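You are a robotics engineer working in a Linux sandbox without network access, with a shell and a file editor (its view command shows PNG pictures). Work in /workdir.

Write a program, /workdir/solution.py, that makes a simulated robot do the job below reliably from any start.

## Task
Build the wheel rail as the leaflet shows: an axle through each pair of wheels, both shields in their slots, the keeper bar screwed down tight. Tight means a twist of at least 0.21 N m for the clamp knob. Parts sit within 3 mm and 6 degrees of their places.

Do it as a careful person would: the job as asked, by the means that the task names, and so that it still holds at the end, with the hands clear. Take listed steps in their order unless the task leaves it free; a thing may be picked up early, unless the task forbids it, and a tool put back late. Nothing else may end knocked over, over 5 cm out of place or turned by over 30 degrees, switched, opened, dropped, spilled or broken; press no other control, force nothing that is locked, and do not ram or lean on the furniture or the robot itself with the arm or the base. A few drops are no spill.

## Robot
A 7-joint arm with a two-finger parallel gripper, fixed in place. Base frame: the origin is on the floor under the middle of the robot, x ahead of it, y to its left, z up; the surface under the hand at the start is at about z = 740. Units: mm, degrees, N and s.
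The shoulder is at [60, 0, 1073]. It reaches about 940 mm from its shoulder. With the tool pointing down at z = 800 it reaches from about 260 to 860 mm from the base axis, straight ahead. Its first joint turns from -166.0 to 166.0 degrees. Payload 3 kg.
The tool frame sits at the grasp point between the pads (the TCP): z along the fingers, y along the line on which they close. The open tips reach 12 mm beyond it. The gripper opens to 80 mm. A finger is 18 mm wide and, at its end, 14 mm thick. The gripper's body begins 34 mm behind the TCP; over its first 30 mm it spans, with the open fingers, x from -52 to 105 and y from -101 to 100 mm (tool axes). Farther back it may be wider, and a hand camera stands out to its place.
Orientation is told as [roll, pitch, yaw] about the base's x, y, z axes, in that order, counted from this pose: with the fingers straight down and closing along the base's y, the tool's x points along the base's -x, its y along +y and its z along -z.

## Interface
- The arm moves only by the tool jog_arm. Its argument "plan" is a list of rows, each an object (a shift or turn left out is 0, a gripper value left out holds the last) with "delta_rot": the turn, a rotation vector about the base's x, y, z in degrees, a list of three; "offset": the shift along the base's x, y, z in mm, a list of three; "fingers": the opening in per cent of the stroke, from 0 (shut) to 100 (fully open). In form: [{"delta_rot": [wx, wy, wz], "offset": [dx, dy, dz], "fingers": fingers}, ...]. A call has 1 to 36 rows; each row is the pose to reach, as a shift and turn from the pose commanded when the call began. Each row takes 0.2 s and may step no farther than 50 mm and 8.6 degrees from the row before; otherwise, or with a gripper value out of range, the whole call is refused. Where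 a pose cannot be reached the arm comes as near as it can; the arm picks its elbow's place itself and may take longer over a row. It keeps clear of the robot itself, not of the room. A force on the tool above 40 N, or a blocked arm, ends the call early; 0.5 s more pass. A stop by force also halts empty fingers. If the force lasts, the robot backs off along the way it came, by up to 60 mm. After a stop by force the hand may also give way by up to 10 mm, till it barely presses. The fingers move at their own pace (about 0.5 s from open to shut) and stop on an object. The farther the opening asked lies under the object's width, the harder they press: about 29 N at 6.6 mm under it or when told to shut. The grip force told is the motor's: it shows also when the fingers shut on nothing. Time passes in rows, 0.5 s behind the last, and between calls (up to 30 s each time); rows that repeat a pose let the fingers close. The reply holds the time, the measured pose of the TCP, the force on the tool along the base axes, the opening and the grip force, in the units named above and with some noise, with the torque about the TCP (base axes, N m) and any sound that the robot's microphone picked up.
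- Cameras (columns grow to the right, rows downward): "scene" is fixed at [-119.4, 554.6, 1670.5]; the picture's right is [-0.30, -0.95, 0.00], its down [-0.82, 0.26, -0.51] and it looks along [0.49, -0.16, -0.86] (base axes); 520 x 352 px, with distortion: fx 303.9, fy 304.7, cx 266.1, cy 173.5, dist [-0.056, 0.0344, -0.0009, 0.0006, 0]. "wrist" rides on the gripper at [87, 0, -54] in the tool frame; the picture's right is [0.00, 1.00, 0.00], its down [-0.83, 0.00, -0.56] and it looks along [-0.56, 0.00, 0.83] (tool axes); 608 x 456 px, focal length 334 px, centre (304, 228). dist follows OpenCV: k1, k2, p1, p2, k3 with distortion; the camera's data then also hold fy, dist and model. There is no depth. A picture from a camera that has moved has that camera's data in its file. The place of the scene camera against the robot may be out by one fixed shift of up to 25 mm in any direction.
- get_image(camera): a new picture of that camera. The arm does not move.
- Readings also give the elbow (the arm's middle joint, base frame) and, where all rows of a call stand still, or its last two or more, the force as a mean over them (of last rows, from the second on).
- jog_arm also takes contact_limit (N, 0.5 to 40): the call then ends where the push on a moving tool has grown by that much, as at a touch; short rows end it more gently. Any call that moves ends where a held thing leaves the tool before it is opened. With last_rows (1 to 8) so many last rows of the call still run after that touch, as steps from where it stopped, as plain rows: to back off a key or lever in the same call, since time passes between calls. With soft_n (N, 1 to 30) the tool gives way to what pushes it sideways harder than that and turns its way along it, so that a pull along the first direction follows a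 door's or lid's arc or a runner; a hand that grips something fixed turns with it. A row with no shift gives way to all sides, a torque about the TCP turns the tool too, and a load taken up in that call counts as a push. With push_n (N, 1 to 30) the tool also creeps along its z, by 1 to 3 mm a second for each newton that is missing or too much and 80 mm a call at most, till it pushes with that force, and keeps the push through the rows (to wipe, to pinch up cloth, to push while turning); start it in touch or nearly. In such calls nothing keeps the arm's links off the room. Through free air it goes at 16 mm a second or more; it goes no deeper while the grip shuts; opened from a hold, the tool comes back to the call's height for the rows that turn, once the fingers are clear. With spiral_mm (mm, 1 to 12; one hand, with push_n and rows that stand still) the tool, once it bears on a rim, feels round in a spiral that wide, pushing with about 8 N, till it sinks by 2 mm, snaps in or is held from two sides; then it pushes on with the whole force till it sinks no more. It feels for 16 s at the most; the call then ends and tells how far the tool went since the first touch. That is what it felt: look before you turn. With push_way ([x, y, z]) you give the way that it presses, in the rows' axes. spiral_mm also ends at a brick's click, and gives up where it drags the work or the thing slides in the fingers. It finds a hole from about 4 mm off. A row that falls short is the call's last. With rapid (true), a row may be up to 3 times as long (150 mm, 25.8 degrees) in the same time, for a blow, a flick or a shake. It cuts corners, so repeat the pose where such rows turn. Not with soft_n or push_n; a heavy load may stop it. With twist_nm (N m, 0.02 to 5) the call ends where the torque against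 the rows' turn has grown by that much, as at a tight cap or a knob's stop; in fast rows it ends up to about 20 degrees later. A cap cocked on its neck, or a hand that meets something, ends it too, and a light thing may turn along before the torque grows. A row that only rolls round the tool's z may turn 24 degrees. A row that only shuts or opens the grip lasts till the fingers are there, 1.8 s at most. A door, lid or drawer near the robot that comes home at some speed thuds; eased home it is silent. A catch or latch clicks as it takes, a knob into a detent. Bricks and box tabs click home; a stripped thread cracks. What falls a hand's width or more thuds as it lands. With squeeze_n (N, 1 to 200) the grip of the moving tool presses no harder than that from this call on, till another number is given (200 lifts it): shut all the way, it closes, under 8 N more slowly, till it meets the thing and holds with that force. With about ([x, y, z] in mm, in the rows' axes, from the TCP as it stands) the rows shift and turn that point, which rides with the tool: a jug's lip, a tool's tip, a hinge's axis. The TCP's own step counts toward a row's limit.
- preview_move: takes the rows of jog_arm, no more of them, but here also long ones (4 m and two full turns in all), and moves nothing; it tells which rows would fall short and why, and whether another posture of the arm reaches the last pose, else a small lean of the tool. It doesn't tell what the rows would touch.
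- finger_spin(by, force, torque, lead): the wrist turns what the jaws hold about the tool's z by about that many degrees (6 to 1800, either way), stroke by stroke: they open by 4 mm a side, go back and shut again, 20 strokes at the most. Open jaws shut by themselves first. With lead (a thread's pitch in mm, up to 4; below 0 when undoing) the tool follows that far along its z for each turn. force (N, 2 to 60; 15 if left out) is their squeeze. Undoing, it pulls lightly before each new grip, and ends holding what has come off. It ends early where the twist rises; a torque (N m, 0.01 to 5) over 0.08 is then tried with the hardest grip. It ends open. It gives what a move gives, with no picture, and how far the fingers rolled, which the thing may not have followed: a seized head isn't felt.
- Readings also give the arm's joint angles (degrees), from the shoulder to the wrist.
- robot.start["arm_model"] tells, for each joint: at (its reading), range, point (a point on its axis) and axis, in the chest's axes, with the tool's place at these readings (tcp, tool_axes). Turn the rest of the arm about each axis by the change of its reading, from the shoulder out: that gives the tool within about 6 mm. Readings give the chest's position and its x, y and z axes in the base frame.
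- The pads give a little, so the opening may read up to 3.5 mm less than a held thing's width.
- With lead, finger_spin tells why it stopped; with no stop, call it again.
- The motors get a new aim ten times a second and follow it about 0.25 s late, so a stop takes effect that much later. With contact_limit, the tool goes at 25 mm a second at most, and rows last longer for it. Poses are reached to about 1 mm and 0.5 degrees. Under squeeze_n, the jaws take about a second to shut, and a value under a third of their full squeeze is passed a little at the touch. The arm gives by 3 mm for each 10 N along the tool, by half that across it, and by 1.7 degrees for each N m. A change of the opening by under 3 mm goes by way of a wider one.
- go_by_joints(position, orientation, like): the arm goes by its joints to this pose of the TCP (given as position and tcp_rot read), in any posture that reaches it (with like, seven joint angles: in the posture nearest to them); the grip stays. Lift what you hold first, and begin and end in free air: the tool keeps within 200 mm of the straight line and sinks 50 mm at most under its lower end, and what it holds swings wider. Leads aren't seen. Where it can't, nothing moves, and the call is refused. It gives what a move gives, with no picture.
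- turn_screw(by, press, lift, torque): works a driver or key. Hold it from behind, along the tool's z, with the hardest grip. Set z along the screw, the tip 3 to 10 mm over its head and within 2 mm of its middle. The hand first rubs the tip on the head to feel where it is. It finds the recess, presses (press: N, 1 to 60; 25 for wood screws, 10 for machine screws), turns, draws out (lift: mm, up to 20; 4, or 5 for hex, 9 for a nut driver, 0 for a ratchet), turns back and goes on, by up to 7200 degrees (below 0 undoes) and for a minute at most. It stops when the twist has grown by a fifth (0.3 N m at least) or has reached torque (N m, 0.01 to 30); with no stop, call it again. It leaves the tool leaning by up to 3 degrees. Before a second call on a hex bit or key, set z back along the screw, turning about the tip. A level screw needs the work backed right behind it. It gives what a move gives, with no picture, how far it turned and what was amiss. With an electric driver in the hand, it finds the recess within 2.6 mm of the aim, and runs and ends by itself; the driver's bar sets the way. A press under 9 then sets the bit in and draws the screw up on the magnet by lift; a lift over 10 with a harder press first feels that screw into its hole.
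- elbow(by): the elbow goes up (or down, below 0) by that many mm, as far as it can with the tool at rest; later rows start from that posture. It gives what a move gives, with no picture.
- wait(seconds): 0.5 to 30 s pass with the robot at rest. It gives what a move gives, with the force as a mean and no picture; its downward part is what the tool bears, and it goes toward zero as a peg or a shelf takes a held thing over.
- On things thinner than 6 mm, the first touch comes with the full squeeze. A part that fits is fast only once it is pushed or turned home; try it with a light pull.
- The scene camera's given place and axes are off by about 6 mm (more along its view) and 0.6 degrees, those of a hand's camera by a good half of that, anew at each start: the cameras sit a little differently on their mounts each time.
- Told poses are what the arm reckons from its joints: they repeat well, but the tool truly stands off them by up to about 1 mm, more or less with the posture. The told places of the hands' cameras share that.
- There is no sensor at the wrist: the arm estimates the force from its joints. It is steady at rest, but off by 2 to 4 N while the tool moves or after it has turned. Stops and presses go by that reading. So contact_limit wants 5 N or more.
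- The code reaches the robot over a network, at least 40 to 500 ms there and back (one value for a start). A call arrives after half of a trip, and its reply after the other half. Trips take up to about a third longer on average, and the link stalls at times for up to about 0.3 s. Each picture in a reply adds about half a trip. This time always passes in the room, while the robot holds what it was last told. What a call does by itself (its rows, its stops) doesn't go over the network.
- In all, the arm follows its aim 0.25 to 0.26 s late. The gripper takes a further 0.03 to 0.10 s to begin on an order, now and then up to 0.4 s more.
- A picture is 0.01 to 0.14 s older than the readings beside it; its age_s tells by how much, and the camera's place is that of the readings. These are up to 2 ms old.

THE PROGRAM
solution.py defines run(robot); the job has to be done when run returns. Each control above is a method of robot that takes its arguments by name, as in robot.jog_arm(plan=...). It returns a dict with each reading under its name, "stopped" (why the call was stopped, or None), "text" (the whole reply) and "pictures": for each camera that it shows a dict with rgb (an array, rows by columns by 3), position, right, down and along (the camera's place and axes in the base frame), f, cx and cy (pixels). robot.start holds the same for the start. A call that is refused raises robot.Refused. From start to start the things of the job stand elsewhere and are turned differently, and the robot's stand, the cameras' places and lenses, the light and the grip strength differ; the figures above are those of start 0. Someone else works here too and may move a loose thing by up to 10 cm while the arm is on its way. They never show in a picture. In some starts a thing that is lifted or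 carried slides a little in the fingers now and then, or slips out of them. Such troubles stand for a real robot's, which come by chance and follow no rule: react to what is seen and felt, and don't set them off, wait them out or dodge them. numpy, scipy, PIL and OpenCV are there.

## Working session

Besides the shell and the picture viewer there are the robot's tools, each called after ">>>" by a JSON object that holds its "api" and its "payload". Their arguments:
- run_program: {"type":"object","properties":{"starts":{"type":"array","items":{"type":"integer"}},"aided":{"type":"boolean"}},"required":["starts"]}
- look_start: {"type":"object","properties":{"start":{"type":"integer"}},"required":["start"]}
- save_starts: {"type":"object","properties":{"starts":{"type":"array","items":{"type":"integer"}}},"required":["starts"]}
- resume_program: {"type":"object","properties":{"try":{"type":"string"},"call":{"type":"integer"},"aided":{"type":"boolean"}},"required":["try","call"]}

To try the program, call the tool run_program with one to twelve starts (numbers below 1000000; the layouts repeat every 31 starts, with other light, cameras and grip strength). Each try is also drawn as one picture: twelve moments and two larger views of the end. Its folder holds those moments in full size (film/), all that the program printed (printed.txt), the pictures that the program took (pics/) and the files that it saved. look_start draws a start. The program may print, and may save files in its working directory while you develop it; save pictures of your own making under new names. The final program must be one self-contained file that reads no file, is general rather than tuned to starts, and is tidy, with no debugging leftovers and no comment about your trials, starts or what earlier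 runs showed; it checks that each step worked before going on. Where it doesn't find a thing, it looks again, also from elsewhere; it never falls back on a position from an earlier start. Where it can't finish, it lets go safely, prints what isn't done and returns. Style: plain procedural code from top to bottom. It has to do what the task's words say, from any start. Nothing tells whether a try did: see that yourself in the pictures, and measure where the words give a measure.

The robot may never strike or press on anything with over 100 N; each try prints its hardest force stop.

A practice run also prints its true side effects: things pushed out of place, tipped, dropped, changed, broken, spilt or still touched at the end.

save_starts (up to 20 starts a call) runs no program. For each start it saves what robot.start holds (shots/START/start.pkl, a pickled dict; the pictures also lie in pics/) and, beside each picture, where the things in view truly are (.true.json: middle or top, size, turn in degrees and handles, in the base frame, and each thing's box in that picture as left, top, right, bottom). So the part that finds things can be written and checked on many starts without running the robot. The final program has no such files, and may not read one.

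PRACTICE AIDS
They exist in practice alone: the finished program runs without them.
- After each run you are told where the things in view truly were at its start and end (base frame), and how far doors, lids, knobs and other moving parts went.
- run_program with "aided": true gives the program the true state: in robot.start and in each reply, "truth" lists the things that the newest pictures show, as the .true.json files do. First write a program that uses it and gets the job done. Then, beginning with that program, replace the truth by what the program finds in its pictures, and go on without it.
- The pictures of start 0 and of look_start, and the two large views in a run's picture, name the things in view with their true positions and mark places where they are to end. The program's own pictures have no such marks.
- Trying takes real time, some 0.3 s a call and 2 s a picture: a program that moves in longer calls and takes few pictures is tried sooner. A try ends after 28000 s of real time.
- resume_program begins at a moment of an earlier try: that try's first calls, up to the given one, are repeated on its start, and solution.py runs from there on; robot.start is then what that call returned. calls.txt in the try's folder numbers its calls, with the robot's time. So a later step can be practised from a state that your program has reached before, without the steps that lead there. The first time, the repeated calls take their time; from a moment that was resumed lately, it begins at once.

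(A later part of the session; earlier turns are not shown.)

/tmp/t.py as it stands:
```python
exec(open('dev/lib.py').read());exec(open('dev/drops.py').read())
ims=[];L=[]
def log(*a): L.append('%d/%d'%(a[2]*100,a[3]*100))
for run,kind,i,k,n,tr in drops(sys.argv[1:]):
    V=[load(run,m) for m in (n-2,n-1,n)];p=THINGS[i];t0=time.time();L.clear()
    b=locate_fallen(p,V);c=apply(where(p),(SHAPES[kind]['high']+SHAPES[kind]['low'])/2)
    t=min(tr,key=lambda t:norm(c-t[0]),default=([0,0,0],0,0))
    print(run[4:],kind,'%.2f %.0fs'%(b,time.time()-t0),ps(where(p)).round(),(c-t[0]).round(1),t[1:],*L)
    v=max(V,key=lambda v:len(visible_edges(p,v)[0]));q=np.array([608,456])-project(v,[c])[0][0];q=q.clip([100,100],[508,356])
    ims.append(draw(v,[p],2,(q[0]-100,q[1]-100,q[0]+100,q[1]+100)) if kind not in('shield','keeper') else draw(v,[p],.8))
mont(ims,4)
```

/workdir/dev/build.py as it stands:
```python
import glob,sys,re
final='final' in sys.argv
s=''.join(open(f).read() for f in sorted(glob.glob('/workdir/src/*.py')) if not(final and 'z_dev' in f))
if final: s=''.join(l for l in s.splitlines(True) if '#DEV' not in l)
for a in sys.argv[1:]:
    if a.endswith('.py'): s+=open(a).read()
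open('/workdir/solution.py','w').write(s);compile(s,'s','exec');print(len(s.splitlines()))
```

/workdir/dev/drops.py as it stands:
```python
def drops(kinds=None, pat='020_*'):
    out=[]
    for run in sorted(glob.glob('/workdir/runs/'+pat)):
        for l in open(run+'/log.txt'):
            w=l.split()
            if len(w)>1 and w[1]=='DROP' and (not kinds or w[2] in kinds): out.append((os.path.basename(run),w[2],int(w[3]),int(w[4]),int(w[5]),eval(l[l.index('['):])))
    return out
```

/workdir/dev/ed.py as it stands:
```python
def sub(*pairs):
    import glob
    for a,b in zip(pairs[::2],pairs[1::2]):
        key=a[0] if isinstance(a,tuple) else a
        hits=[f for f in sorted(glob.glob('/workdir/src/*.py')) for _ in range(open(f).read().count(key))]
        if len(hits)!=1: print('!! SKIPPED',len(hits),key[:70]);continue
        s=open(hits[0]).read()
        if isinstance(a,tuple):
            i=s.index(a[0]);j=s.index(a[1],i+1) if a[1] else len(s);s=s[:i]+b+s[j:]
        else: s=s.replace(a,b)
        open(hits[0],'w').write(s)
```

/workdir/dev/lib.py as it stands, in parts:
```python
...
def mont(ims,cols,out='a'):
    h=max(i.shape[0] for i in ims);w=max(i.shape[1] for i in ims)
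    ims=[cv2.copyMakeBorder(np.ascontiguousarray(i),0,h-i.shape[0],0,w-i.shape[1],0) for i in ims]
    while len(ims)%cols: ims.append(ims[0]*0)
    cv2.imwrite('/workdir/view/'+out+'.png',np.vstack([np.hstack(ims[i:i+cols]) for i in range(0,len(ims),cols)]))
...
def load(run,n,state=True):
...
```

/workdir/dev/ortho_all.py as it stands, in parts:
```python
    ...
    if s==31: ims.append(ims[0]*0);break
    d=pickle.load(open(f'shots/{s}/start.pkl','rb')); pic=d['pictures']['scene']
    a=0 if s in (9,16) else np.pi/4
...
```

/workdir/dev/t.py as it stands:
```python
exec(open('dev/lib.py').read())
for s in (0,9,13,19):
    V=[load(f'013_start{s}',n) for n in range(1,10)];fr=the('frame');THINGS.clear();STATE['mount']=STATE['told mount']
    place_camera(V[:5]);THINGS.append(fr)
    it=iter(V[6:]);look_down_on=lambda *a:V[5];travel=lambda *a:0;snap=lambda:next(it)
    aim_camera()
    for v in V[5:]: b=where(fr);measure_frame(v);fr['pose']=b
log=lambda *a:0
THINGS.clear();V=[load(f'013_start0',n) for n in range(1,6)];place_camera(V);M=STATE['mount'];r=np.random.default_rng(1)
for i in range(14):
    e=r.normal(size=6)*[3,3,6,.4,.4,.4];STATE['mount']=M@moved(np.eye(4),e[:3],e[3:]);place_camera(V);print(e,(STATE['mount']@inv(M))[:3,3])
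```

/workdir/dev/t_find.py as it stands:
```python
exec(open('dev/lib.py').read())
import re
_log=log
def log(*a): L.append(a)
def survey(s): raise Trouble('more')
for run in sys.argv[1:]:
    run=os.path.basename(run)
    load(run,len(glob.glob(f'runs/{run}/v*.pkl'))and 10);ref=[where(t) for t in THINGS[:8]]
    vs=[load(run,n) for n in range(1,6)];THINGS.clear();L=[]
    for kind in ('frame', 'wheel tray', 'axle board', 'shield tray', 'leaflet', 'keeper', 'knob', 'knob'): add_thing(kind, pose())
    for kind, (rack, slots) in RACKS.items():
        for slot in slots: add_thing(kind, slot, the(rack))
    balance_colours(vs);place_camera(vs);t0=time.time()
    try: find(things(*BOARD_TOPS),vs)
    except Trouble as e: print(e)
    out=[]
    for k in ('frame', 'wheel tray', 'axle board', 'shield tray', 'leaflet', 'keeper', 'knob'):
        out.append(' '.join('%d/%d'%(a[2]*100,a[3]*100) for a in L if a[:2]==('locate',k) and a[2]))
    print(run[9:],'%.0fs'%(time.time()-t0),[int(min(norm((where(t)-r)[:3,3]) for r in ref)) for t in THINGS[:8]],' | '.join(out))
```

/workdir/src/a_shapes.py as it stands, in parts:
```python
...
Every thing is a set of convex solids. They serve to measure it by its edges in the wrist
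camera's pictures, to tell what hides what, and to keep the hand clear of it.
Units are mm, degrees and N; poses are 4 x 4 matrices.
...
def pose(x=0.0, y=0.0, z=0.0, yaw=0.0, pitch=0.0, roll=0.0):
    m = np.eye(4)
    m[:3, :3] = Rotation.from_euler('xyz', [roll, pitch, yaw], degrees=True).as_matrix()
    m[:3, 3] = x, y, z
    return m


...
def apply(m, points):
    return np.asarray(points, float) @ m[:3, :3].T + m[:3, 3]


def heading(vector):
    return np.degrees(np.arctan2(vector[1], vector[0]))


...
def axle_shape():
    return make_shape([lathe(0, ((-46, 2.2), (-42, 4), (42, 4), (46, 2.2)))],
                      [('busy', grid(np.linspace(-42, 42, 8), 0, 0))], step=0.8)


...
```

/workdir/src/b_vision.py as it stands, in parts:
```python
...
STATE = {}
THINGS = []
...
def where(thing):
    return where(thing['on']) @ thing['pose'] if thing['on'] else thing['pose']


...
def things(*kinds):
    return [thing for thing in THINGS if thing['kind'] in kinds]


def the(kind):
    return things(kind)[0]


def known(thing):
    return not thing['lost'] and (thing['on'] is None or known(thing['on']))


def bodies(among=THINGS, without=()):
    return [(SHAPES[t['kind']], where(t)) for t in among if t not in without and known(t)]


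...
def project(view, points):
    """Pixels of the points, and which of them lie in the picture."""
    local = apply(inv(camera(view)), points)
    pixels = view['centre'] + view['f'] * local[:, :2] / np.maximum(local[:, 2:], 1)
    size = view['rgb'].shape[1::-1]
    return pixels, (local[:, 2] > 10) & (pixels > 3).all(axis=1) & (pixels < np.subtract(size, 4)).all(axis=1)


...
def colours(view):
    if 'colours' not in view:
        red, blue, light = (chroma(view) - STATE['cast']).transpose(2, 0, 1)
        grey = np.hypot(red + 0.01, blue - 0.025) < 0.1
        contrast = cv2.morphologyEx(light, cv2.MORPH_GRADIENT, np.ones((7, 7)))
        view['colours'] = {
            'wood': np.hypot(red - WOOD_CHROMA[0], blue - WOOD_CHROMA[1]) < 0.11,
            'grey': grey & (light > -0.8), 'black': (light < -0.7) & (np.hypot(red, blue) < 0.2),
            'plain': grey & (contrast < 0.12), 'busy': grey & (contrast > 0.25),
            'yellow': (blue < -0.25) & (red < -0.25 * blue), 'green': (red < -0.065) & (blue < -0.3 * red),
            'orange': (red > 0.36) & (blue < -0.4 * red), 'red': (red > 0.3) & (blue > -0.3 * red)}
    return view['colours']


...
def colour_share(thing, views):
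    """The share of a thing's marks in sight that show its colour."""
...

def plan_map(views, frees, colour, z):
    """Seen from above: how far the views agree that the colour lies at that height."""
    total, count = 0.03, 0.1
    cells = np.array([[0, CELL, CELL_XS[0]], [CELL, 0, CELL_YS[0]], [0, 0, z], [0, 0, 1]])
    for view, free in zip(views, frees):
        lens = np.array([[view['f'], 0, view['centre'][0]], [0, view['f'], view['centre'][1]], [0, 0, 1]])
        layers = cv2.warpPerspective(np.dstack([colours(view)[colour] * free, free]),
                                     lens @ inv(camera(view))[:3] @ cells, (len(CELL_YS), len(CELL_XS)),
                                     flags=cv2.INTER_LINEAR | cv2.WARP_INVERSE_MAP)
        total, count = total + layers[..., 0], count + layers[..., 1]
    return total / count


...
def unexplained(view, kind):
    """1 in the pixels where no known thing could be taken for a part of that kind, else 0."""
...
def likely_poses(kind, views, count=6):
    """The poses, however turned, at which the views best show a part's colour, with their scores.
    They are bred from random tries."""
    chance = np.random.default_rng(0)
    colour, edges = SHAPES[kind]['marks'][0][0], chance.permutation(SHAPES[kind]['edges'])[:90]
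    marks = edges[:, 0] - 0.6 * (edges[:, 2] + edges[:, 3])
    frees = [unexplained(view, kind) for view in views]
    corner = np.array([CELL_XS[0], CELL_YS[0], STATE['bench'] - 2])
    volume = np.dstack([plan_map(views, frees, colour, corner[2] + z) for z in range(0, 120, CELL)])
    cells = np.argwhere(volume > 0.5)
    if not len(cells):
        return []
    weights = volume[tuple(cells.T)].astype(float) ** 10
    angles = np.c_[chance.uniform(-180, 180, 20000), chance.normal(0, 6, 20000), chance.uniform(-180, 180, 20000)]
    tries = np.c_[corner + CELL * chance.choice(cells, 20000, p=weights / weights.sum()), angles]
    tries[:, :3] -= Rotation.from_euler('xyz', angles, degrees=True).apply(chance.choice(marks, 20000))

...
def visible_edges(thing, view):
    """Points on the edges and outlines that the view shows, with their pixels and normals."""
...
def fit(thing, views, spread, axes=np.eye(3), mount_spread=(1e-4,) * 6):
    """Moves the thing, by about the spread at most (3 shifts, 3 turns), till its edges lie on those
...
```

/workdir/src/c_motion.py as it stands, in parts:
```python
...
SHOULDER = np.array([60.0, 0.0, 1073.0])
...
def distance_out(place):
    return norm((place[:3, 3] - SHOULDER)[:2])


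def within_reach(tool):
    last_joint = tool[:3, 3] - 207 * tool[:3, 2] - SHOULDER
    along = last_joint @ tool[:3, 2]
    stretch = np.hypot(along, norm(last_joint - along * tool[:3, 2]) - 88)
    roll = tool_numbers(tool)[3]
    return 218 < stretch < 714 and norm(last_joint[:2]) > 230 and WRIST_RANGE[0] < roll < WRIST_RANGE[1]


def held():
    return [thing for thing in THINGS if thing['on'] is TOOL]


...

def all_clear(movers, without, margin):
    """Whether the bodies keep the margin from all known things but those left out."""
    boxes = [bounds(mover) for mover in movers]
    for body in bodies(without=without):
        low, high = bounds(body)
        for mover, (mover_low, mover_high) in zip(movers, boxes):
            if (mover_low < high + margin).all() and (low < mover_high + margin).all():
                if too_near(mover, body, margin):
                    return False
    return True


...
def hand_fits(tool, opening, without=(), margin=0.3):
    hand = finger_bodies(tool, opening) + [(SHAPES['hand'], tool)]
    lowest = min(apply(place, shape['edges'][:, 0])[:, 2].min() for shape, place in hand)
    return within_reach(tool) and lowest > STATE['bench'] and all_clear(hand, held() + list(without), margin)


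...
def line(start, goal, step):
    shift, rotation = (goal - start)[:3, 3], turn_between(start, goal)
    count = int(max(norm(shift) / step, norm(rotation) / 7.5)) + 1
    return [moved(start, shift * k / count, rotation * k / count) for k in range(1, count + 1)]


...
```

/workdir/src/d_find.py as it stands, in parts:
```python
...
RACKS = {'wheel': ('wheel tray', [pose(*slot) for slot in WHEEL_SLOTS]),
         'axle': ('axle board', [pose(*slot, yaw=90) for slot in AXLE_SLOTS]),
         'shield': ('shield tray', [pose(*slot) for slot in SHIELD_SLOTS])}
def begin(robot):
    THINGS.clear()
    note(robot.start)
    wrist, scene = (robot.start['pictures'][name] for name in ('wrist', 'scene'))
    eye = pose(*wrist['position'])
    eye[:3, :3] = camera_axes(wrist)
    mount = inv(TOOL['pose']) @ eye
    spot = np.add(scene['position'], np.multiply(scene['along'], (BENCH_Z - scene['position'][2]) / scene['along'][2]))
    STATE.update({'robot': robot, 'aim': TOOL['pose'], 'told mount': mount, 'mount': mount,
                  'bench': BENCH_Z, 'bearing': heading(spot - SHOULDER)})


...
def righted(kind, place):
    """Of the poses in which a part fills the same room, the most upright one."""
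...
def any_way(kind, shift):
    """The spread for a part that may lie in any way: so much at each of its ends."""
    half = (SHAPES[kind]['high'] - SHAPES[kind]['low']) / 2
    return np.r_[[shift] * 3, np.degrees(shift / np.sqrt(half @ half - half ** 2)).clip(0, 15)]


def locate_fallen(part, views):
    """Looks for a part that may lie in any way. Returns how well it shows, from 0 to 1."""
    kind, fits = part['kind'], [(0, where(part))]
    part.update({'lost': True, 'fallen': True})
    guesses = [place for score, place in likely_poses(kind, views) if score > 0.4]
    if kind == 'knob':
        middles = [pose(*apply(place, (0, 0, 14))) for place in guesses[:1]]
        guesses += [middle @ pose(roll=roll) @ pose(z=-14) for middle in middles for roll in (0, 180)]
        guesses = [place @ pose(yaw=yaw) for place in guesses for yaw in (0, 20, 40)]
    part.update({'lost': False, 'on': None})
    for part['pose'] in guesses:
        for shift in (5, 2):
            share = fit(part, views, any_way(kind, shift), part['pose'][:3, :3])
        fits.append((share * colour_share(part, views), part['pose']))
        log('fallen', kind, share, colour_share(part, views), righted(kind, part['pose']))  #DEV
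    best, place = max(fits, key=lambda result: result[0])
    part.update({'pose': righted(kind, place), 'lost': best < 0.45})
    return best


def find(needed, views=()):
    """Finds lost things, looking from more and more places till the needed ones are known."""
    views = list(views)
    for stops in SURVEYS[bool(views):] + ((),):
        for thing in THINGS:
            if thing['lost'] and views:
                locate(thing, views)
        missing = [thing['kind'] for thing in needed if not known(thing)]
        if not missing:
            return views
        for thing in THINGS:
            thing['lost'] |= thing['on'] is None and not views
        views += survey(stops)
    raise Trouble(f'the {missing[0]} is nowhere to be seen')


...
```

```bash
cd /workdir; python dev/build.py final; python dev/t_find.py runs/016_* 2>&1 | tail -14; python /tmp/t.py knob shield keeper
```

```text
1406
1 4s [3, 2, 3, 1, 4, 1, 3, 2] 20/37 74/100 47/80 50/84 | 32/27 76/96 53/74 52/61 | 16/30 72/100 27/77 45/75 | 17/42 68/84 46/70 42/69 | 13/48 54/96 44/89 46/89 | 11/0 80/100 59/90 64/91 | 50/100 65/100 50/100
13 4s [2, 2, 2, 2, 2, 2, 2, 3] 19/27 65/99 41/83 22/63 | 24/30 73/98 51/77 52/71 | 14/38 72/96 30/70 23/72 | 12/34 72/77 40/63 40/59 | 18/42 45/100 47/89 39/88 | 23/0 69/100 56/93 57/92 | 55/100 58/100 55/100
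15 4s [1, 1, 1, 0, 6, 1, 1, 2] 18/26 77/100 48/79 48/78 | 23/23 80/97 63/79 60/72 | 14/33 73/100 27/80 34/81 | 24/37 74/77 40/63 46/61 | 15/32 67/100 57/89 63/88 | 13/0 78/100 62/93 62/93 | 75/100 68/100 68/100
20 4s [3, 3, 3, 3, 3, 3, 2, 3] 15/32 70/100 45/85 44/83 | 26/33 62/92 41/74 49/72 | 30/30 59/96 34/77 32/72 | 30/36 65/77 37/61 38/61 | 18/42 60/98 54/97 45/86 | 12/0 75/100 63/93 56/89 | 72/100 59/100 59/100
27 4s [1, 1, 1, 1, 1, 1, 2, 1] 19/28 85/100 28/90 23/76 | 33/31 87/96 67/78 63/69 | 14/23 85/100 34/80 50/71 | 25/32 71/100 55/93 42/84 | 16/41 55/98 43/88 44/91 | 17/29 94/100 63/82 66/89 | 68/100 77/100 68/100
28 4s [1, 2, 2, 2, 1, 2, 2, 1] 27/43 63/100 42/83 41/77 | 27/50 75/96 53/76 55/71 | 18/42 76/100 35/81 31/80 | 28/41 78/78 47/83 43/91 | 17/50 52/99 42/91 38/91 | 23/0 81/100 52/86 59/94 | 77/100 68/100 68/100
3 4s [1, 1, 1, 1, 1, 0, 1, 0] 23/42 77/100 53/84 54/83 | 23/38 74/97 27/66 56/73 | 13/50 81/100 47/86 33/80 | 18/41 90/80 60/67 55/64 | 8/55 65/98 53/88 52/88 | 11/0 79/100 47/86 48/93 | 79/100 71/100 73/100
4 4s [0, 0, 0, 0, 3, 0, 0, 0] 17/33 65/100 25/61 37/83 | 30/33 77/97 55/73 55/73 | 18/30 79/100 29/73 34/78 | 18/35 84/81 52/69 42/66 | 17/33 51/96 43/86 48/89 | 10/0 77/100 59/92 59/93 | 67/100 44/100 44/100
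5 4s [0, 0, 0, 0, 0, 1, 0, 1] 28/27 77/100 31/75 45/83 | 29/35 88/95 63/76 63/58 | 22/38 92/100 48/80 52/74 | 25/27 78/80 50/67 47/63 | 22/39 60/96 54/91 52/87 | 25/0 83/100 66/92 67/92 | 80/100 71/100 24/71 71/100 24/71
6 4s [2, 2, 2, 2, 2, 3, 2, 2] 18/40 65/100 42/83 42/81 | 28/26 77/98 55/76 54/66 | 14/23 71/96 27/69 42/83 | 22/37 68/75 52/75 35/58 | 17/46 53/100 36/85 39/88 | 20/0 67/100 54/91 49/91 | 56/100 63/93 56/100
7 5s [1, 1, 1, 1, 0, 1, 0, 1] 22/33 76/100 34/77 55/84 | 34/30 86/98 68/78 61/73 | 42/20 83/99 27/74 36/73 | 34/37 78/83 54/71 55/74 | 23/46 58/96 51/90 49/85 | 20/0 82/100 66/92 59/87 | 33/0 78/100 75/100 33/0 75/100
8 4s [1, 1, 2, 1, 1, 1, 2, 1] 25/30 79/100 51/86 30/79 | 34/27 90/98 66/70 68/77 | 15/38 87/100 35/74 38/79 | 17/32 86/82 50/70 52/68 | 21/30 65/97 51/90 50/87 | 17/0 90/100 72/93 65/90 | 75/100 81/100 75/100
start10 knob 0.82 3s [492.  59. 740.   0.  -0.  23.] [492.4  59.2 752. ] (0, 0) 58/100 58/100 31/100 30/100 33/100 29/100 34/100 38/100 35/100 37/100 36/97 35/100 35/100 35/100 34/100 32/100 36/100 33/100 81/100 80/100 81/100 39/100 59/100 58/100
start10 shield 0.98 2s [320. 263. 768.   8.   0. -44.] [4.4 1.  0.2] (-44.0, 0) 97/100 86/100 97/54 83/72 81/96 77/53
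start11 knob 0.84 3s [551. 182. 749.  -0.  -0.  22.] [551.3 182.1 760.6] (0, 0) 31/100 28/97 27/97 33/97 33/97 31/94 30/94 34/100 31/91 36/97 34/94 40/97 33/100 29/100 28/94 31/100 33/100 33/94 83/100 81/100 83/100 58/100 59/100 59/100
start11 shield 0.99 2s [345. 407. 768.   9.   0. 134.] [0.7 0.3 0.4] (-46.0, 10) 99/100 98/100 98/100 99/100 98/100 98/100
start14 knob 0.82 3s [657. 195. 749.  -0.   1. -15.] [656.8 194.9 761. ] (0, 0) 25/97 32/94 31/97 32/94 26/86 26/91 33/100 34/100 30/100 29/97 25/97 28/100 29/100 37/100 28/100 28/100 28/100 28/97 82/100 80/100 81/100 54/100 55/100 30/100
start14 shield 0.46 2s [466. 381. 761. -18.   1. 133.] [13.8 15.2  1.1] (-46.0, 54) 1/100 46/100 30/100 20/98 28/100 19/93
start14 keeper 0.78 2s [433. 337. 756.  66.  -0. -47.] [0.2 0.2 0.8] (-47.0, 67) 78/100 64/100 76/100 65/100 77/100 70/93
start17 knob 0.79 3s [569. 115. 741.  -1.  -1.  -1.] [-74.3  78.9   1.3] (98.0, 0) 37/100 29/100 37/100 35/100 40/100 36/100 31/100 33/100 26/100 31/100 31/100 29/100 33/100 32/100 29/100 30/100 33/100 30/100 78/100 77/100 78/100 53/100 50/100 37/97
start17 shield 0.00 1s [324. 302. 769.  -0.  -0. -47.] [-30.  -28.4   0.9] (-47.0, 0)
start17 keeper 0.95 2s [410. 389. 741.   0.  -0. -46.] [-0.2 -0.1  1.2] (-46.0, 0) 80/95 94/100 94/100 78/94 71/92 78/94
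start18 knob 0.91 3s [713. 127. 740.  -1.  -1.  25.] [713.  127.5 751.7] (0, 0) 31/100 35/100 32/100 34/100 38/100 35/97 33/100 32/100 31/97 32/100 33/94 34/100 35/100 32/100 37/100 90/100 44/100 90/100 91/100 90/100 90/100 35/100 61/100 61/100
start18 shield 0.55 2s [316. 335. 768.  -0.  -0. 139.] [ 9.7 -8.6  0.1] (-41.0, 0) 82/58 62/23 67/66 79/53 59/33 86/63
start18 keeper 0.91 2s [405. 473. 764. 117.   0. -40.] [ 0.   0.3 -0.8] (-40.0, 117) 91/100 54/92 91/100 58/95 69/92 91/100
start2 knob 0.82 3s [477.  73. 741.  -1.  -1.  19.] [476.4  73.  752.1] (0, 0) 33/100 31/100 35/100 41/100 38/100 35/100 59/100 57/100 55/100 35/100 28/100 26/91 31/100 26/100 25/97 41/100 35/100 34/100 80/100 81/100 82/100 57/100 32/100 57/100
start2 shield 0.92 2s [346. 283. 768.  -0.  -0. 138.] [ 0.8 -0.4 -0.1] (-42.0, 0) 62/100 69/99 56/96 64/96 76/97 92/100
start2 keeper 0.86 2s [389. 336. 746.   0.   0. -42.] [ 0.  -0.4  0.7] (-42.0, 0) 85/100 85/100 75/100 85/100 85/100 85/100
start21 knob 0.58 3s [ 789.  240.  762. -117.   -6.   58.] [780.2 245.7 756.9] (0, 0) 41/80 41/80 36/63 42/69 38/72 40/69 54/94 52/88 49/83 36/61 38/72 39/72 40/77 38/72 47/75 49/97 48/100 58/100 50/80 36/77 41/88 44/58 45/75 46/61
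start21 shield 0.89 2s [324. 400. 746. -81.  -0. 132.] [0.5 0.5 1. ] (-48.0, 98) 41/94 88/100 31/96 11/96 29/97 19/97
start21 keeper 0.89 2s [363. 425. 741.   0.   0. -51.] [-0.1  0.2  1. ] (-52.0, 0) 89/100 78/95 77/94 75/95 78/96 77/94
start9 knob 0.85 3s [ 645. -305.  748.    0.    1.   23.] [ 645.2 -305.4  760. ] (0, 0) 34/100 28/97 33/100 29/97 25/97 27/100 38/100 37/100 33/100 35/100 37/100 36/100 34/100 32/100 28/100 31/100 30/100 30/94 84/100 84/100 85/100 30/91 56/100 57/100
start9 shield 0.60 2s [486. -27. 790.   8.  -1.  86.] [-2.3  4.6  6.2] (-94.0, 0) 64/87 56/73 66/80 73/81 51/36 65/82
start9 keeper 0.87 2s [670. -27. 752.  -0.   0.  88.] [ 0.7 -7.1 -0.3] (-92.0, 0) 88/97 69/97 75/96 86/96 75/96 64/93
```

```bash
cd /workdir; cat > /tmp/a.py <<'E'
exec(open('dev/lib.py').read());exec(open('dev/drops.py').read())
ims=[]
for run,kind,i,k,n,tr in drops(['axle']):
    V=[load(run,m) for m in (n-2,n-1,n)];p=THINGS[i]
    others=[where(t)[:3,3] for t in things('axle') if t is not p]
    t=max(tr,key=lambda t:min(norm(o-t[0]) for o in others),default=None)
    print(run,k,n,t,len(tr))
    if t is None: continue
    c=np.array(t[0])
    for v in V:
        q=project(v,[c])[0][0].round().astype(int).clip([70,70],[538,386])
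        im=v['rgb'][q[1]-70:q[1]+70,q[0]-70:q[0]+70,::-1]
        ims.append(cv2.resize((255*(im/255)**.75).astype('B'),None,fx=1.6,fy=1.6)[::-1,::-1])
mont(ims,6)
E
python /tmp/a.py
```

```text
020_start10 4 17 ([666.0, 250.0, 744.0], 141.0, 90) 4
020_start11 3 17 ([606.0, 267.0, 766.0], -54.0, 90) 4
020_start14 3 17 ([664.0, 304.0, 744.0], 136.0, 90) 4
020_start17 2 17 ([815.0, 141.0, 766.0], -79.0, 90) 4
020_start18 3 17 ([618.0, 309.0, 766.0], -45.0, 90) 4
020_start2 1 17 ([762.0, 260.0, 766.0], -58.0, 90) 4
020_start21 1 17 ([580.0, 236.0, 766.0], -50.0, 90) 4
020_start9 4 17 ([725.0, -259.0, 744.0], -82.0, 90) 4
```

View /workdir/view/a.png

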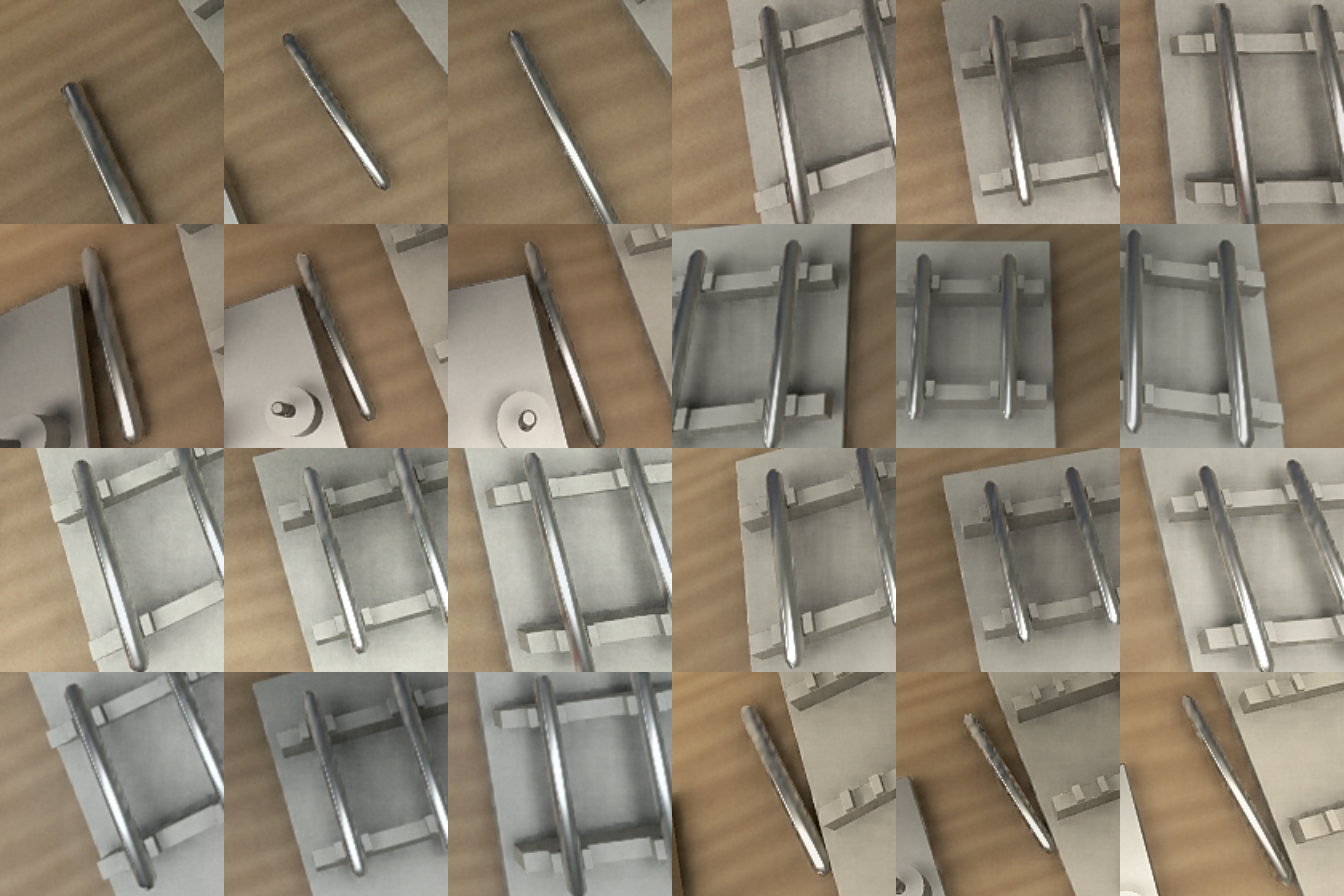

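```bash
cd /workdir; cp -r src /tmp/src_backup1; cat > /tmp/e.py <<'E'
exec(open('dev/ed.py').read())
sub(
"""        contrast = cv2.morphologyEx(light, cv2.MORPH_GRADIENT, np.ones((7, 7)))
""","""        contrast = cv2.morphologyEx(light, cv2.MORPH_GRADIENT, np.ones((7, 7)))
        streaks = sum(cv2.morphologyEx(light, way, np.ones((9, 9))) for way in (cv2.MORPH_TOPHAT, cv2.MORPH_BLACKHAT))
""",
"""            'plain': grey & (contrast < 0.12), 'busy': grey & (contrast > 0.25),
""","""            'plain': grey & (contrast < 0.12),
            'shiny': (cv2.blur(streaks, (5, 5)) > 0.13) & (np.hypot(red, blue) < 0.22),
""",
"[('busy', grid","[('shiny', grid",
"def plan_map(views, frees, colour, z):","def plan_map(views, frees, colour, z, doubt=0.1):",
"    total, count = 0.03, 0.1\n","    total, count = 0.3 * doubt, doubt\n",
"plan_map(views, frees, colour, corner[2] + z) for","plan_map(views, frees, colour, corner[2] + z, 1) for",
)
E
python /tmp/e.py; cat > /tmp/a.py <<'E'
exec(open('dev/lib.py').read());exec(open('dev/drops.py').read())
ims=[]
for run,kind,i,k,n,tr in drops(['axle']):
  if run[9:] in ('10','14','9'):
    V=[load(run,m) for m in (n-2,n-1,n)];p=THINGS[i];p['lost']=True
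    for v in V:
        im=(255*(v['rgb'][...,::-1]/255)**.75).astype('B');f=unexplained(v,'axle')>0;c=colours(v)['shiny']
        im[c&f]=(0,0,255);im[c&~f]=(255,0,0)
        ims.append(cv2.resize(im[::-1,::-1],None,fx=.8,fy=.8))
mont(ims,3)
E
python /tmp/a.py
```

```text
(no output)
```

View /workdir/view/a.png

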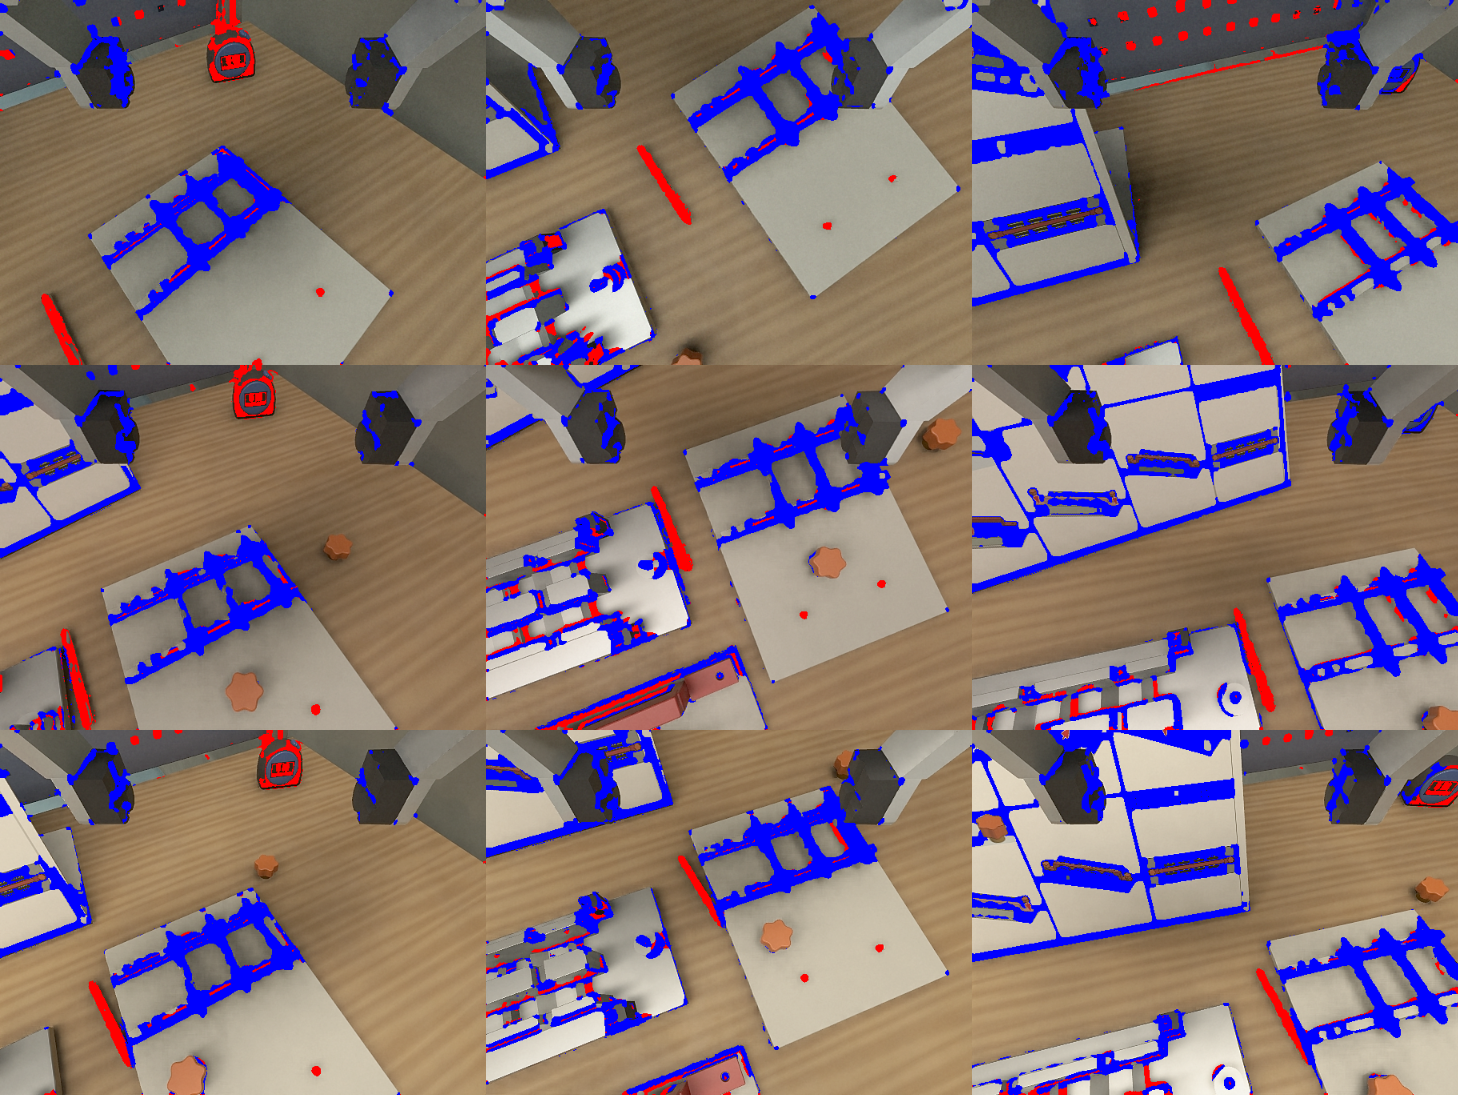

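```bash
cd /workdir; cat > /tmp/e.py <<'E'
exec(open('dev/ed.py').read())
sub(
("def locate_fallen(part, views):","def find(needed"),
'''def free_slots(part):
    """The slots of the part's rack that no other part takes up, the nearest first."""
    rack, slots = RACKS[part['kind']]
    others = [inv(where(the(rack))) @ where(other) for other in things(part['kind'])
              if other is not part and known(other)]
    slots = [slot for slot in slots if all(norm((other - slot)[:3, 3]) > 25 for other in others)]
    return sorted(slots, key=lambda slot: distance_out(where(the(rack)) @ slot))


def can_rest(part):
    """Whether the part, where it is taken to be, neither floats nor sticks in something."""
    body = bodies([part])
    gap = lowest_point(body) - STATE['bench']
    return gap > -3 and all_clear(body, [part], -2.5) and (gap < 4 or not all_clear(body, [part], 4))


def locate_fallen(part, views):
    """Looks for a part that may lie in any way; it has to show in two views. Returns whether it does."""
    kind, fits = part['kind'], [(0, where(part))]
    part['lost'] = True
    guesses = [place for score, place in likely_poses(kind, views) if score > 0.45]
    if kind == 'knob':
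        middles = [pose(*apply(place, (0, 0, 14))) for place in guesses[:1]]
        guesses += [middle @ pose(roll=roll) @ pose(z=-14) for middle in middles for roll in (0, 180)]
        guesses = [place @ pose(yaw=yaw) for place in guesses for yaw in (0, 20, 40)]
    guesses += [where(the(RACKS[kind][0])) @ slot for slot in free_slots(part)] if kind in RACKS else []
    part.update({'lost': False, 'on': None})
    for part['pose'] in guesses:
        for spread in (any_way(kind, 5), (20, 0.1, 0.1, 0.01, 0.01, 0.01), any_way(kind, 2)):
            share = fit(part, views, spread, part['pose'][:3, :3])
        shown = sorted(len(visible_edges(part, view)[0]) for view in views)[-2]
        if shown > 15 and can_rest(part):
            fits.append((share * np.sqrt(colour_share(part, views)), part['pose']))
        log('fallen', kind, share, colour_share(part, views), shown, can_rest(part), righted(kind, part['pose']))  #DEV
    best, place = max(fits, key=lambda result: result[0])
    part.update({'pose': righted(kind, place) if best > 0.45 else fits[0][1], 'lost': best <= 0.45})
    return known(part)


''',
"""    lowest = min(apply(place, shape['edges'][:, 0])[:, 2].min() for shape, place in hand)
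    return within_reach(tool) and lowest > STATE['bench'] and all_clear(hand, held() + list(without), margin)
""","""    return (within_reach(tool) and lowest_point(hand) > STATE['bench']
            and all_clear(hand, held() + list(without), margin))
""",
"def all_clear(movers","""def lowest_point(movers):
    return min(apply(place, shape['edges'][:, 0])[:, 2].min() for shape, place in movers)


def all_clear(movers""",
)
E
python /tmp/e.py; sed -i "s|def log(\*a): L.append.*|def log(*a): L.append('%d/%d/%d%s'%(a[2]*100,a[3]*100,a[4],'' if a[5] else 'x'))|" /tmp/t.py; python /tmp/t.py axle wheel shield
```

```text
start10 wheel 1.00 2s [269. 486. 759. -72.   0. -48.] [ 0.2 -0.1  1. ] (-103.0, 18) 88/87/95 67/83/94 62/75/95 68/76/91 60/68/102x 48/61/104x 28/0/130x
start10 axle 1.00 2s [666. 250. 742.   0.   1.  51.] [ 0.4 -0.4 -1.6] (141.0, 90) 66/85/104 74/90/107 52/90/103 68/95/94x 55/66/104 61/100/0x 23/20/111
start10 shield 1.00 2s [319. 264. 768.   9.   0. -44.] [3.4 2.1 0.3] (-44.0, 0) 90/58/157x 95/100/216 77/98/272 87/57/298x 90/100/219 75/97/281 43/0/249
start11 wheel 1.00 2s [143. 577. 780.  -0.   0. -40.] [ 0.1 -0.3  1.1] (-40.0, 90) 91/89/140 93/88/147 93/88/139 91/90/141 93/89/142 91/89/146 93/93/141
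start11 axle 1.00 2s [606. 266. 767.   0.   0.  36.] [ 0.3 -0.9  1. ] (-54.0, 90) 75/95/100 70/95/98 76/95/99 56/85/80x 54/80/70x 59/93/53x 70/95/98
start11 shield 1.00 2s [345. 407. 768.   9.   0. 134.] [0.7 0.3 0.4] (-46.0, 10) 98/100/298 98/100/298 98/100/298 99/100/297 98/100/300 98/100/296 23/0/237x
start14 wheel 1.00 2s [341. 487. 766. -54.  -0. -46.] [1.4 0.1 1. ] (-52.0, 35) 74/78/78 71/79/74x 75/82/84x 65/77/74x 64/72/50 93/92/89 25/0/137x
start14 axle 1.00 2s [664. 303. 745.  -0.   0.  46.] [-0.1 -0.9  1.4] (136.0, 90) 62/69/81 63/100/100 52/65/76 53/43/76x 49/47/72x 67/95/95 27/12/101
start14 shield 0.00 2s [370. 277. 769.   0.  -0. -47.] [-30.9 -28.7   1. ] (-47.0, 0) 1/100/218x 24/100/153x 10/98/205x 39/100/205 2/100/281 41/100/210 21/0/311
start17 wheel 0.00 1s [178. 562. 780.   0.  -0. -28.] [-28.9 -54.    0.9] (-28.0, 90) 53/37/0x 48/25/0x 58/50/0 46/51/0 22/0/132
start17 axle 1.00 2s [816. 140. 766.   0.   1.  11.] [ 1.1 -0.6  0.3] (-79.0, 90) 58/100/8x 62/100/10x 67/100/17x 44/100/16x 61/88/14x 58/100/13x 78/79/81
start17 shield 0.00 1s [324. 302. 769.  -0.  -0. -47.] [-30.  -28.4   0.9] (-47.0, 0) 27/0/329
start18 wheel 1.00 2s [ 57. 628. 781.  16.  -0. -67.] [-0.5 -0.4  1.1] (-66.0, 106) 93/85/137 94/82/131 93/82/135 40/20/135
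start18 axle 1.00 2s [618. 309. 766.  -0.   1.  45.] [-0.4  0.4 -0.3] (-45.0, 90) 72/100/98 70/100/96 71/100/94 72/100/95 49/71/77x 60/85/91x 67/100/98
start18 shield 1.00 2s [306. 344. 768.   0.   0. -41.] [-0.  -0.1  0.1] (-41.0, 0) 80/58/368 94/43/330 79/53/347 67/63/300 51/64/321x 75/50/371 93/63/333
start2 wheel 1.00 2s [151. 467. 761. -66.  -0. -44.] [0.7 0.5 0.5] (-43.0, 157) 84/79/143 87/84/142 65/63/116 61/76/110x 60/69/116 60/69/122x 30/6/134
start2 axle 1.00 2s [762. 260. 767.   0.   2.  32.] [ 0.  -0.4  0.8] (-58.0, 90) 73/100/22x 69/100/24x 62/75/22x 74/100/24x 72/81/29x 31/100/0x 66/91/86
start2 shield 1.00 2s [346. 281. 775.  -4.  -3. -42.] [ 0.7 -1.7  6.7] (-42.0, 0) 64/100/259x 62/96/260 65/100/261x 59/33/311x 75/96/264x 62/94/253x 36/0/349x
start21 wheel 0.00 2s [ 66. 648. 779.  -0.  -0. -64.] [-55.5 -27.1   0.1] (-63.0, 90) 90/90/0x 63/28/0x 45/37/0x 77/41/0 76/68/0x 49/40/0 21/0/127x
start21 axle 1.00 2s [580. 236. 767.   0.   0.  41.] [0.  0.4 1.1] (-50.0, 90) 76/95/98 75/95/95 63/91/96 50/81/90x 73/95/98 54/76/84x 77/95/97
start21 shield 1.00 2s [324. 400. 747.  81.  -0. -48.] [0.2 0.3 1.5] (-48.0, 98) 88/100/288 88/100/290 88/100/289 29/99/320x 32/98/326x 30/98/325 19/0/217x
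start9 wheel 1.00 2s [618. 159. 760.  82.   0.  78.] [-0.3 -0.2  1.3] (-93.0, 9) 97/75/98 97/75/94 96/81/92 96/82/100 97/77/97 87/80/94 24/0/121x
start9 axle 1.00 2s [ 725. -260.  747.    0.    3.    9.] [ 0.4 -1.2  2.9] (-82.0, 90) 63/100/101 60/100/97x 58/95/91x 62/87/26x 60/93/18x 65/87/19x 27/20/88
start9 shield 1.00 2s [488. -33. 784.   0.  -1. -93.] [-0.2 -0.6  0.3] (-94.0, 0) 78/72/329x 71/86/222x 82/69/346 55/69/317x 62/41/336 61/13/333x 55/75/238x
```

```bash
cd /workdir; cat > /tmp/a.py <<'E'
exec(open('dev/lib.py').read());exec(open('dev/drops.py').read())
ims=[]
for run,kind,i,k,n,tr in drops(['shield']):
  print(run,k,tr)
  if run[9:] in ('17','14','2'):
    V=[load(run,m) for m in (n-2,n-1,n)];p=THINGS[i];p['lost']=True
    for v in V:
        im=(255*(v['rgb'][...,::-1]/255)**.75).astype('B')
        ims.append(cv2.resize(im[::-1,::-1],None,fx=.8,fy=.8))
mont(ims,3)
E
python /tmp/a.py
```

```text
020_start10 3 [([316.0, 262.0, 768.0], -44.0, 0), ([298.0, 243.0, 768.0], -44.0, 0)]
020_start11 3 [([344.0, 407.0, 768.0], -46.0, 10), ([321.0, 386.0, 768.0], -46.0, 0)]
020_start14 4 [([452.0, 366.0, 760.0], -46.0, 54), ([401.0, 306.0, 768.0], -47.0, 0)]
020_start17 1 [([173.0, 335.0, 2.0], -106.0, 90), ([354.0, 330.0, 768.0], -47.0, 0)]
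020_start18 1 [([306.0, 344.0, 768.0], -41.0, 0), ([334.0, 375.0, 768.0], -41.0, 0)]
020_start2 2 [([345.0, 283.0, 768.0], -42.0, 0), ([357.0, 301.0, 768.0], -42.0, 0)]
020_start21 4 [([324.0, 400.0, 745.0], -48.0, 98), ([274.0, 347.0, 768.0], -48.0, 0)]
020_start9 2 [([488.0, -32.0, 784.0], -94.0, 0), ([522.0, -35.0, 768.0], -93.0, 0)]
```

View /workdir/view/a.png

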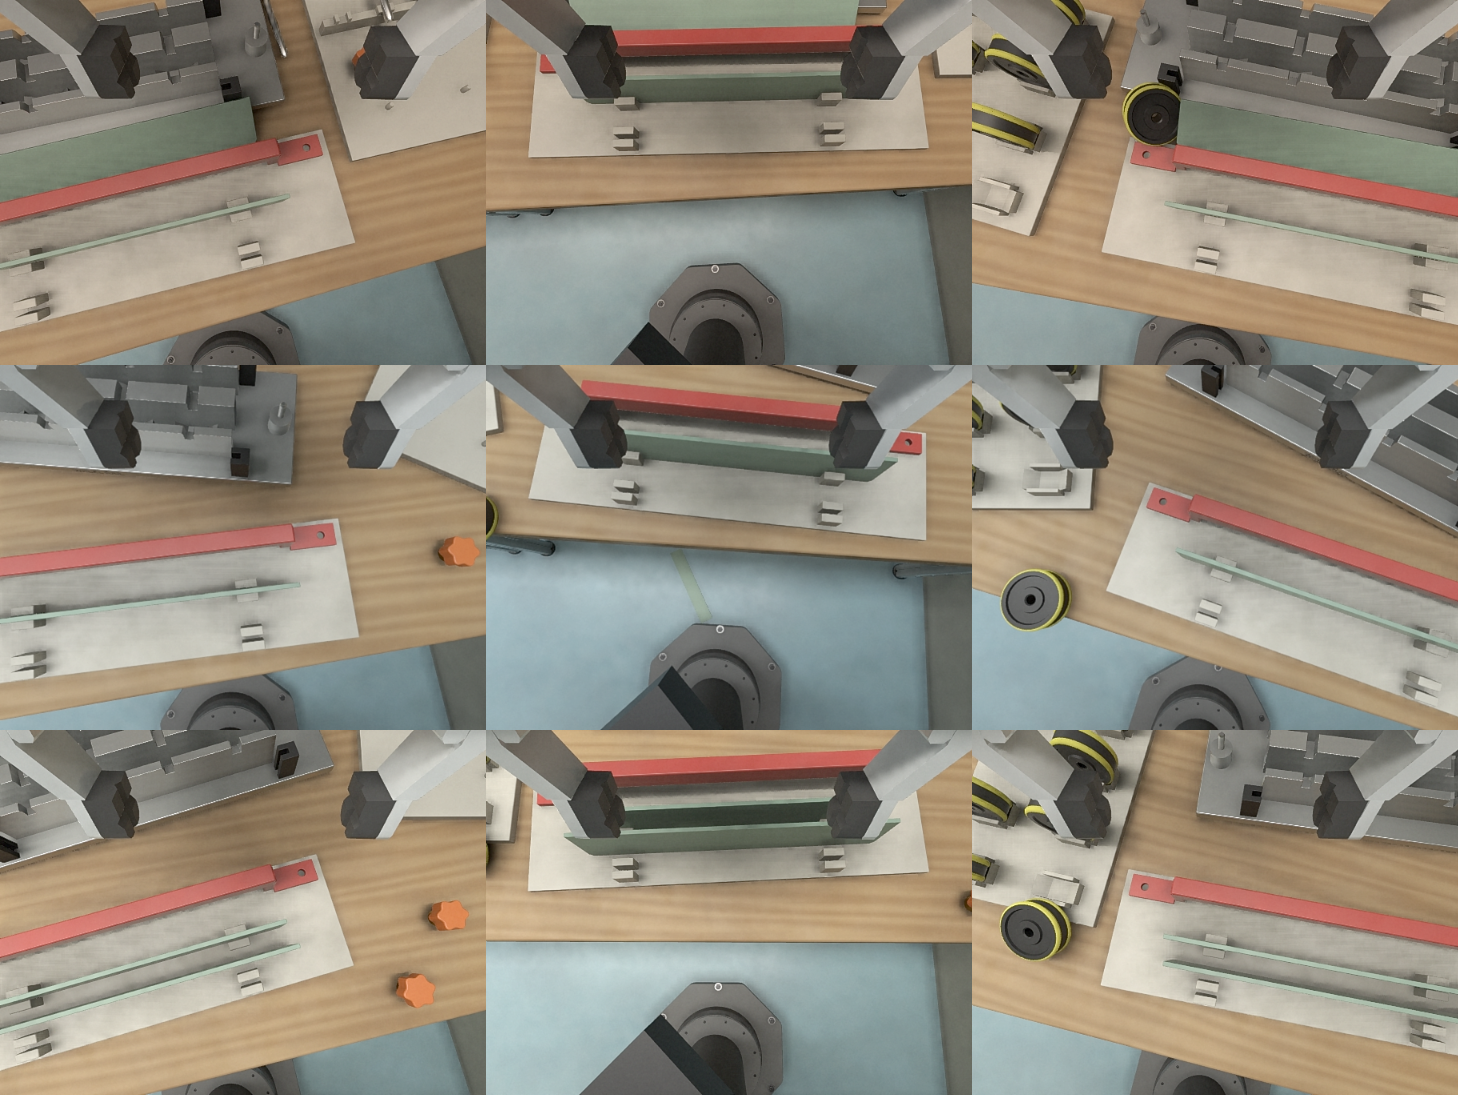

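```bash
cd /workdir; ls shots | head -40 | tr '\n' ' '; cat > /tmp/a.py <<'E'
exec(open('dev/lib.py').read())
ims=[]
for s in (0,3,9,13,14,16,22,25,30):
    d=pickle.load(open(f'shots/{s}/start.pkl','rb'));p=d['pictures']['scene']
    R=np.array([p['right'],p['down'],p['along']]);pos=np.array(p['position'])
    spot=pos+R[2]*(740-pos[2])/R[2,2];b=heading(spot-SHOULDER);b0=45 if b>20 else 0
    u,v=np.meshgrid(np.arange(1000,-1000,-4.),np.arange(1300,0,-4.))
    P=apply(pose(60,0,0,b0),np.c_[v.ravel(),u.ravel(),np.full(u.size,740)])
    K=np.array([[p['f'],0,p['cx']],[0,p.get('fy',p['f']),p['cy']],[0,0,1]])
    q=cv2.projectPoints((P-pos)@R.T,np.zeros(3),np.zeros(3),K,np.array(p.get('dist',[0]*5),float))[0].reshape(*u.shape,2).astype('f')
    im=cv2.remap(p['rgb'][...,::-1],q,None,1).copy()
    for k in range(0,500,50): cv2.line(im,(k,0),(k,8),(0,0,255),1)
    for k in range(25,325,50): cv2.line(im,(0,k),(8,k),(0,0,255),1)
    cv2.putText(im,f'{s} b{b:.0f}',(12,25),0,.6,(255,255,255),2);ims.append(im)
mont(ims,3)
E
python /tmp/a.py
```

```text
0 1 10 11 12 13 14 15 16 17 18 19 2 20 21 22 23 24 25 26 27 28 29 3 30 4 5 6 7 8 9 
```

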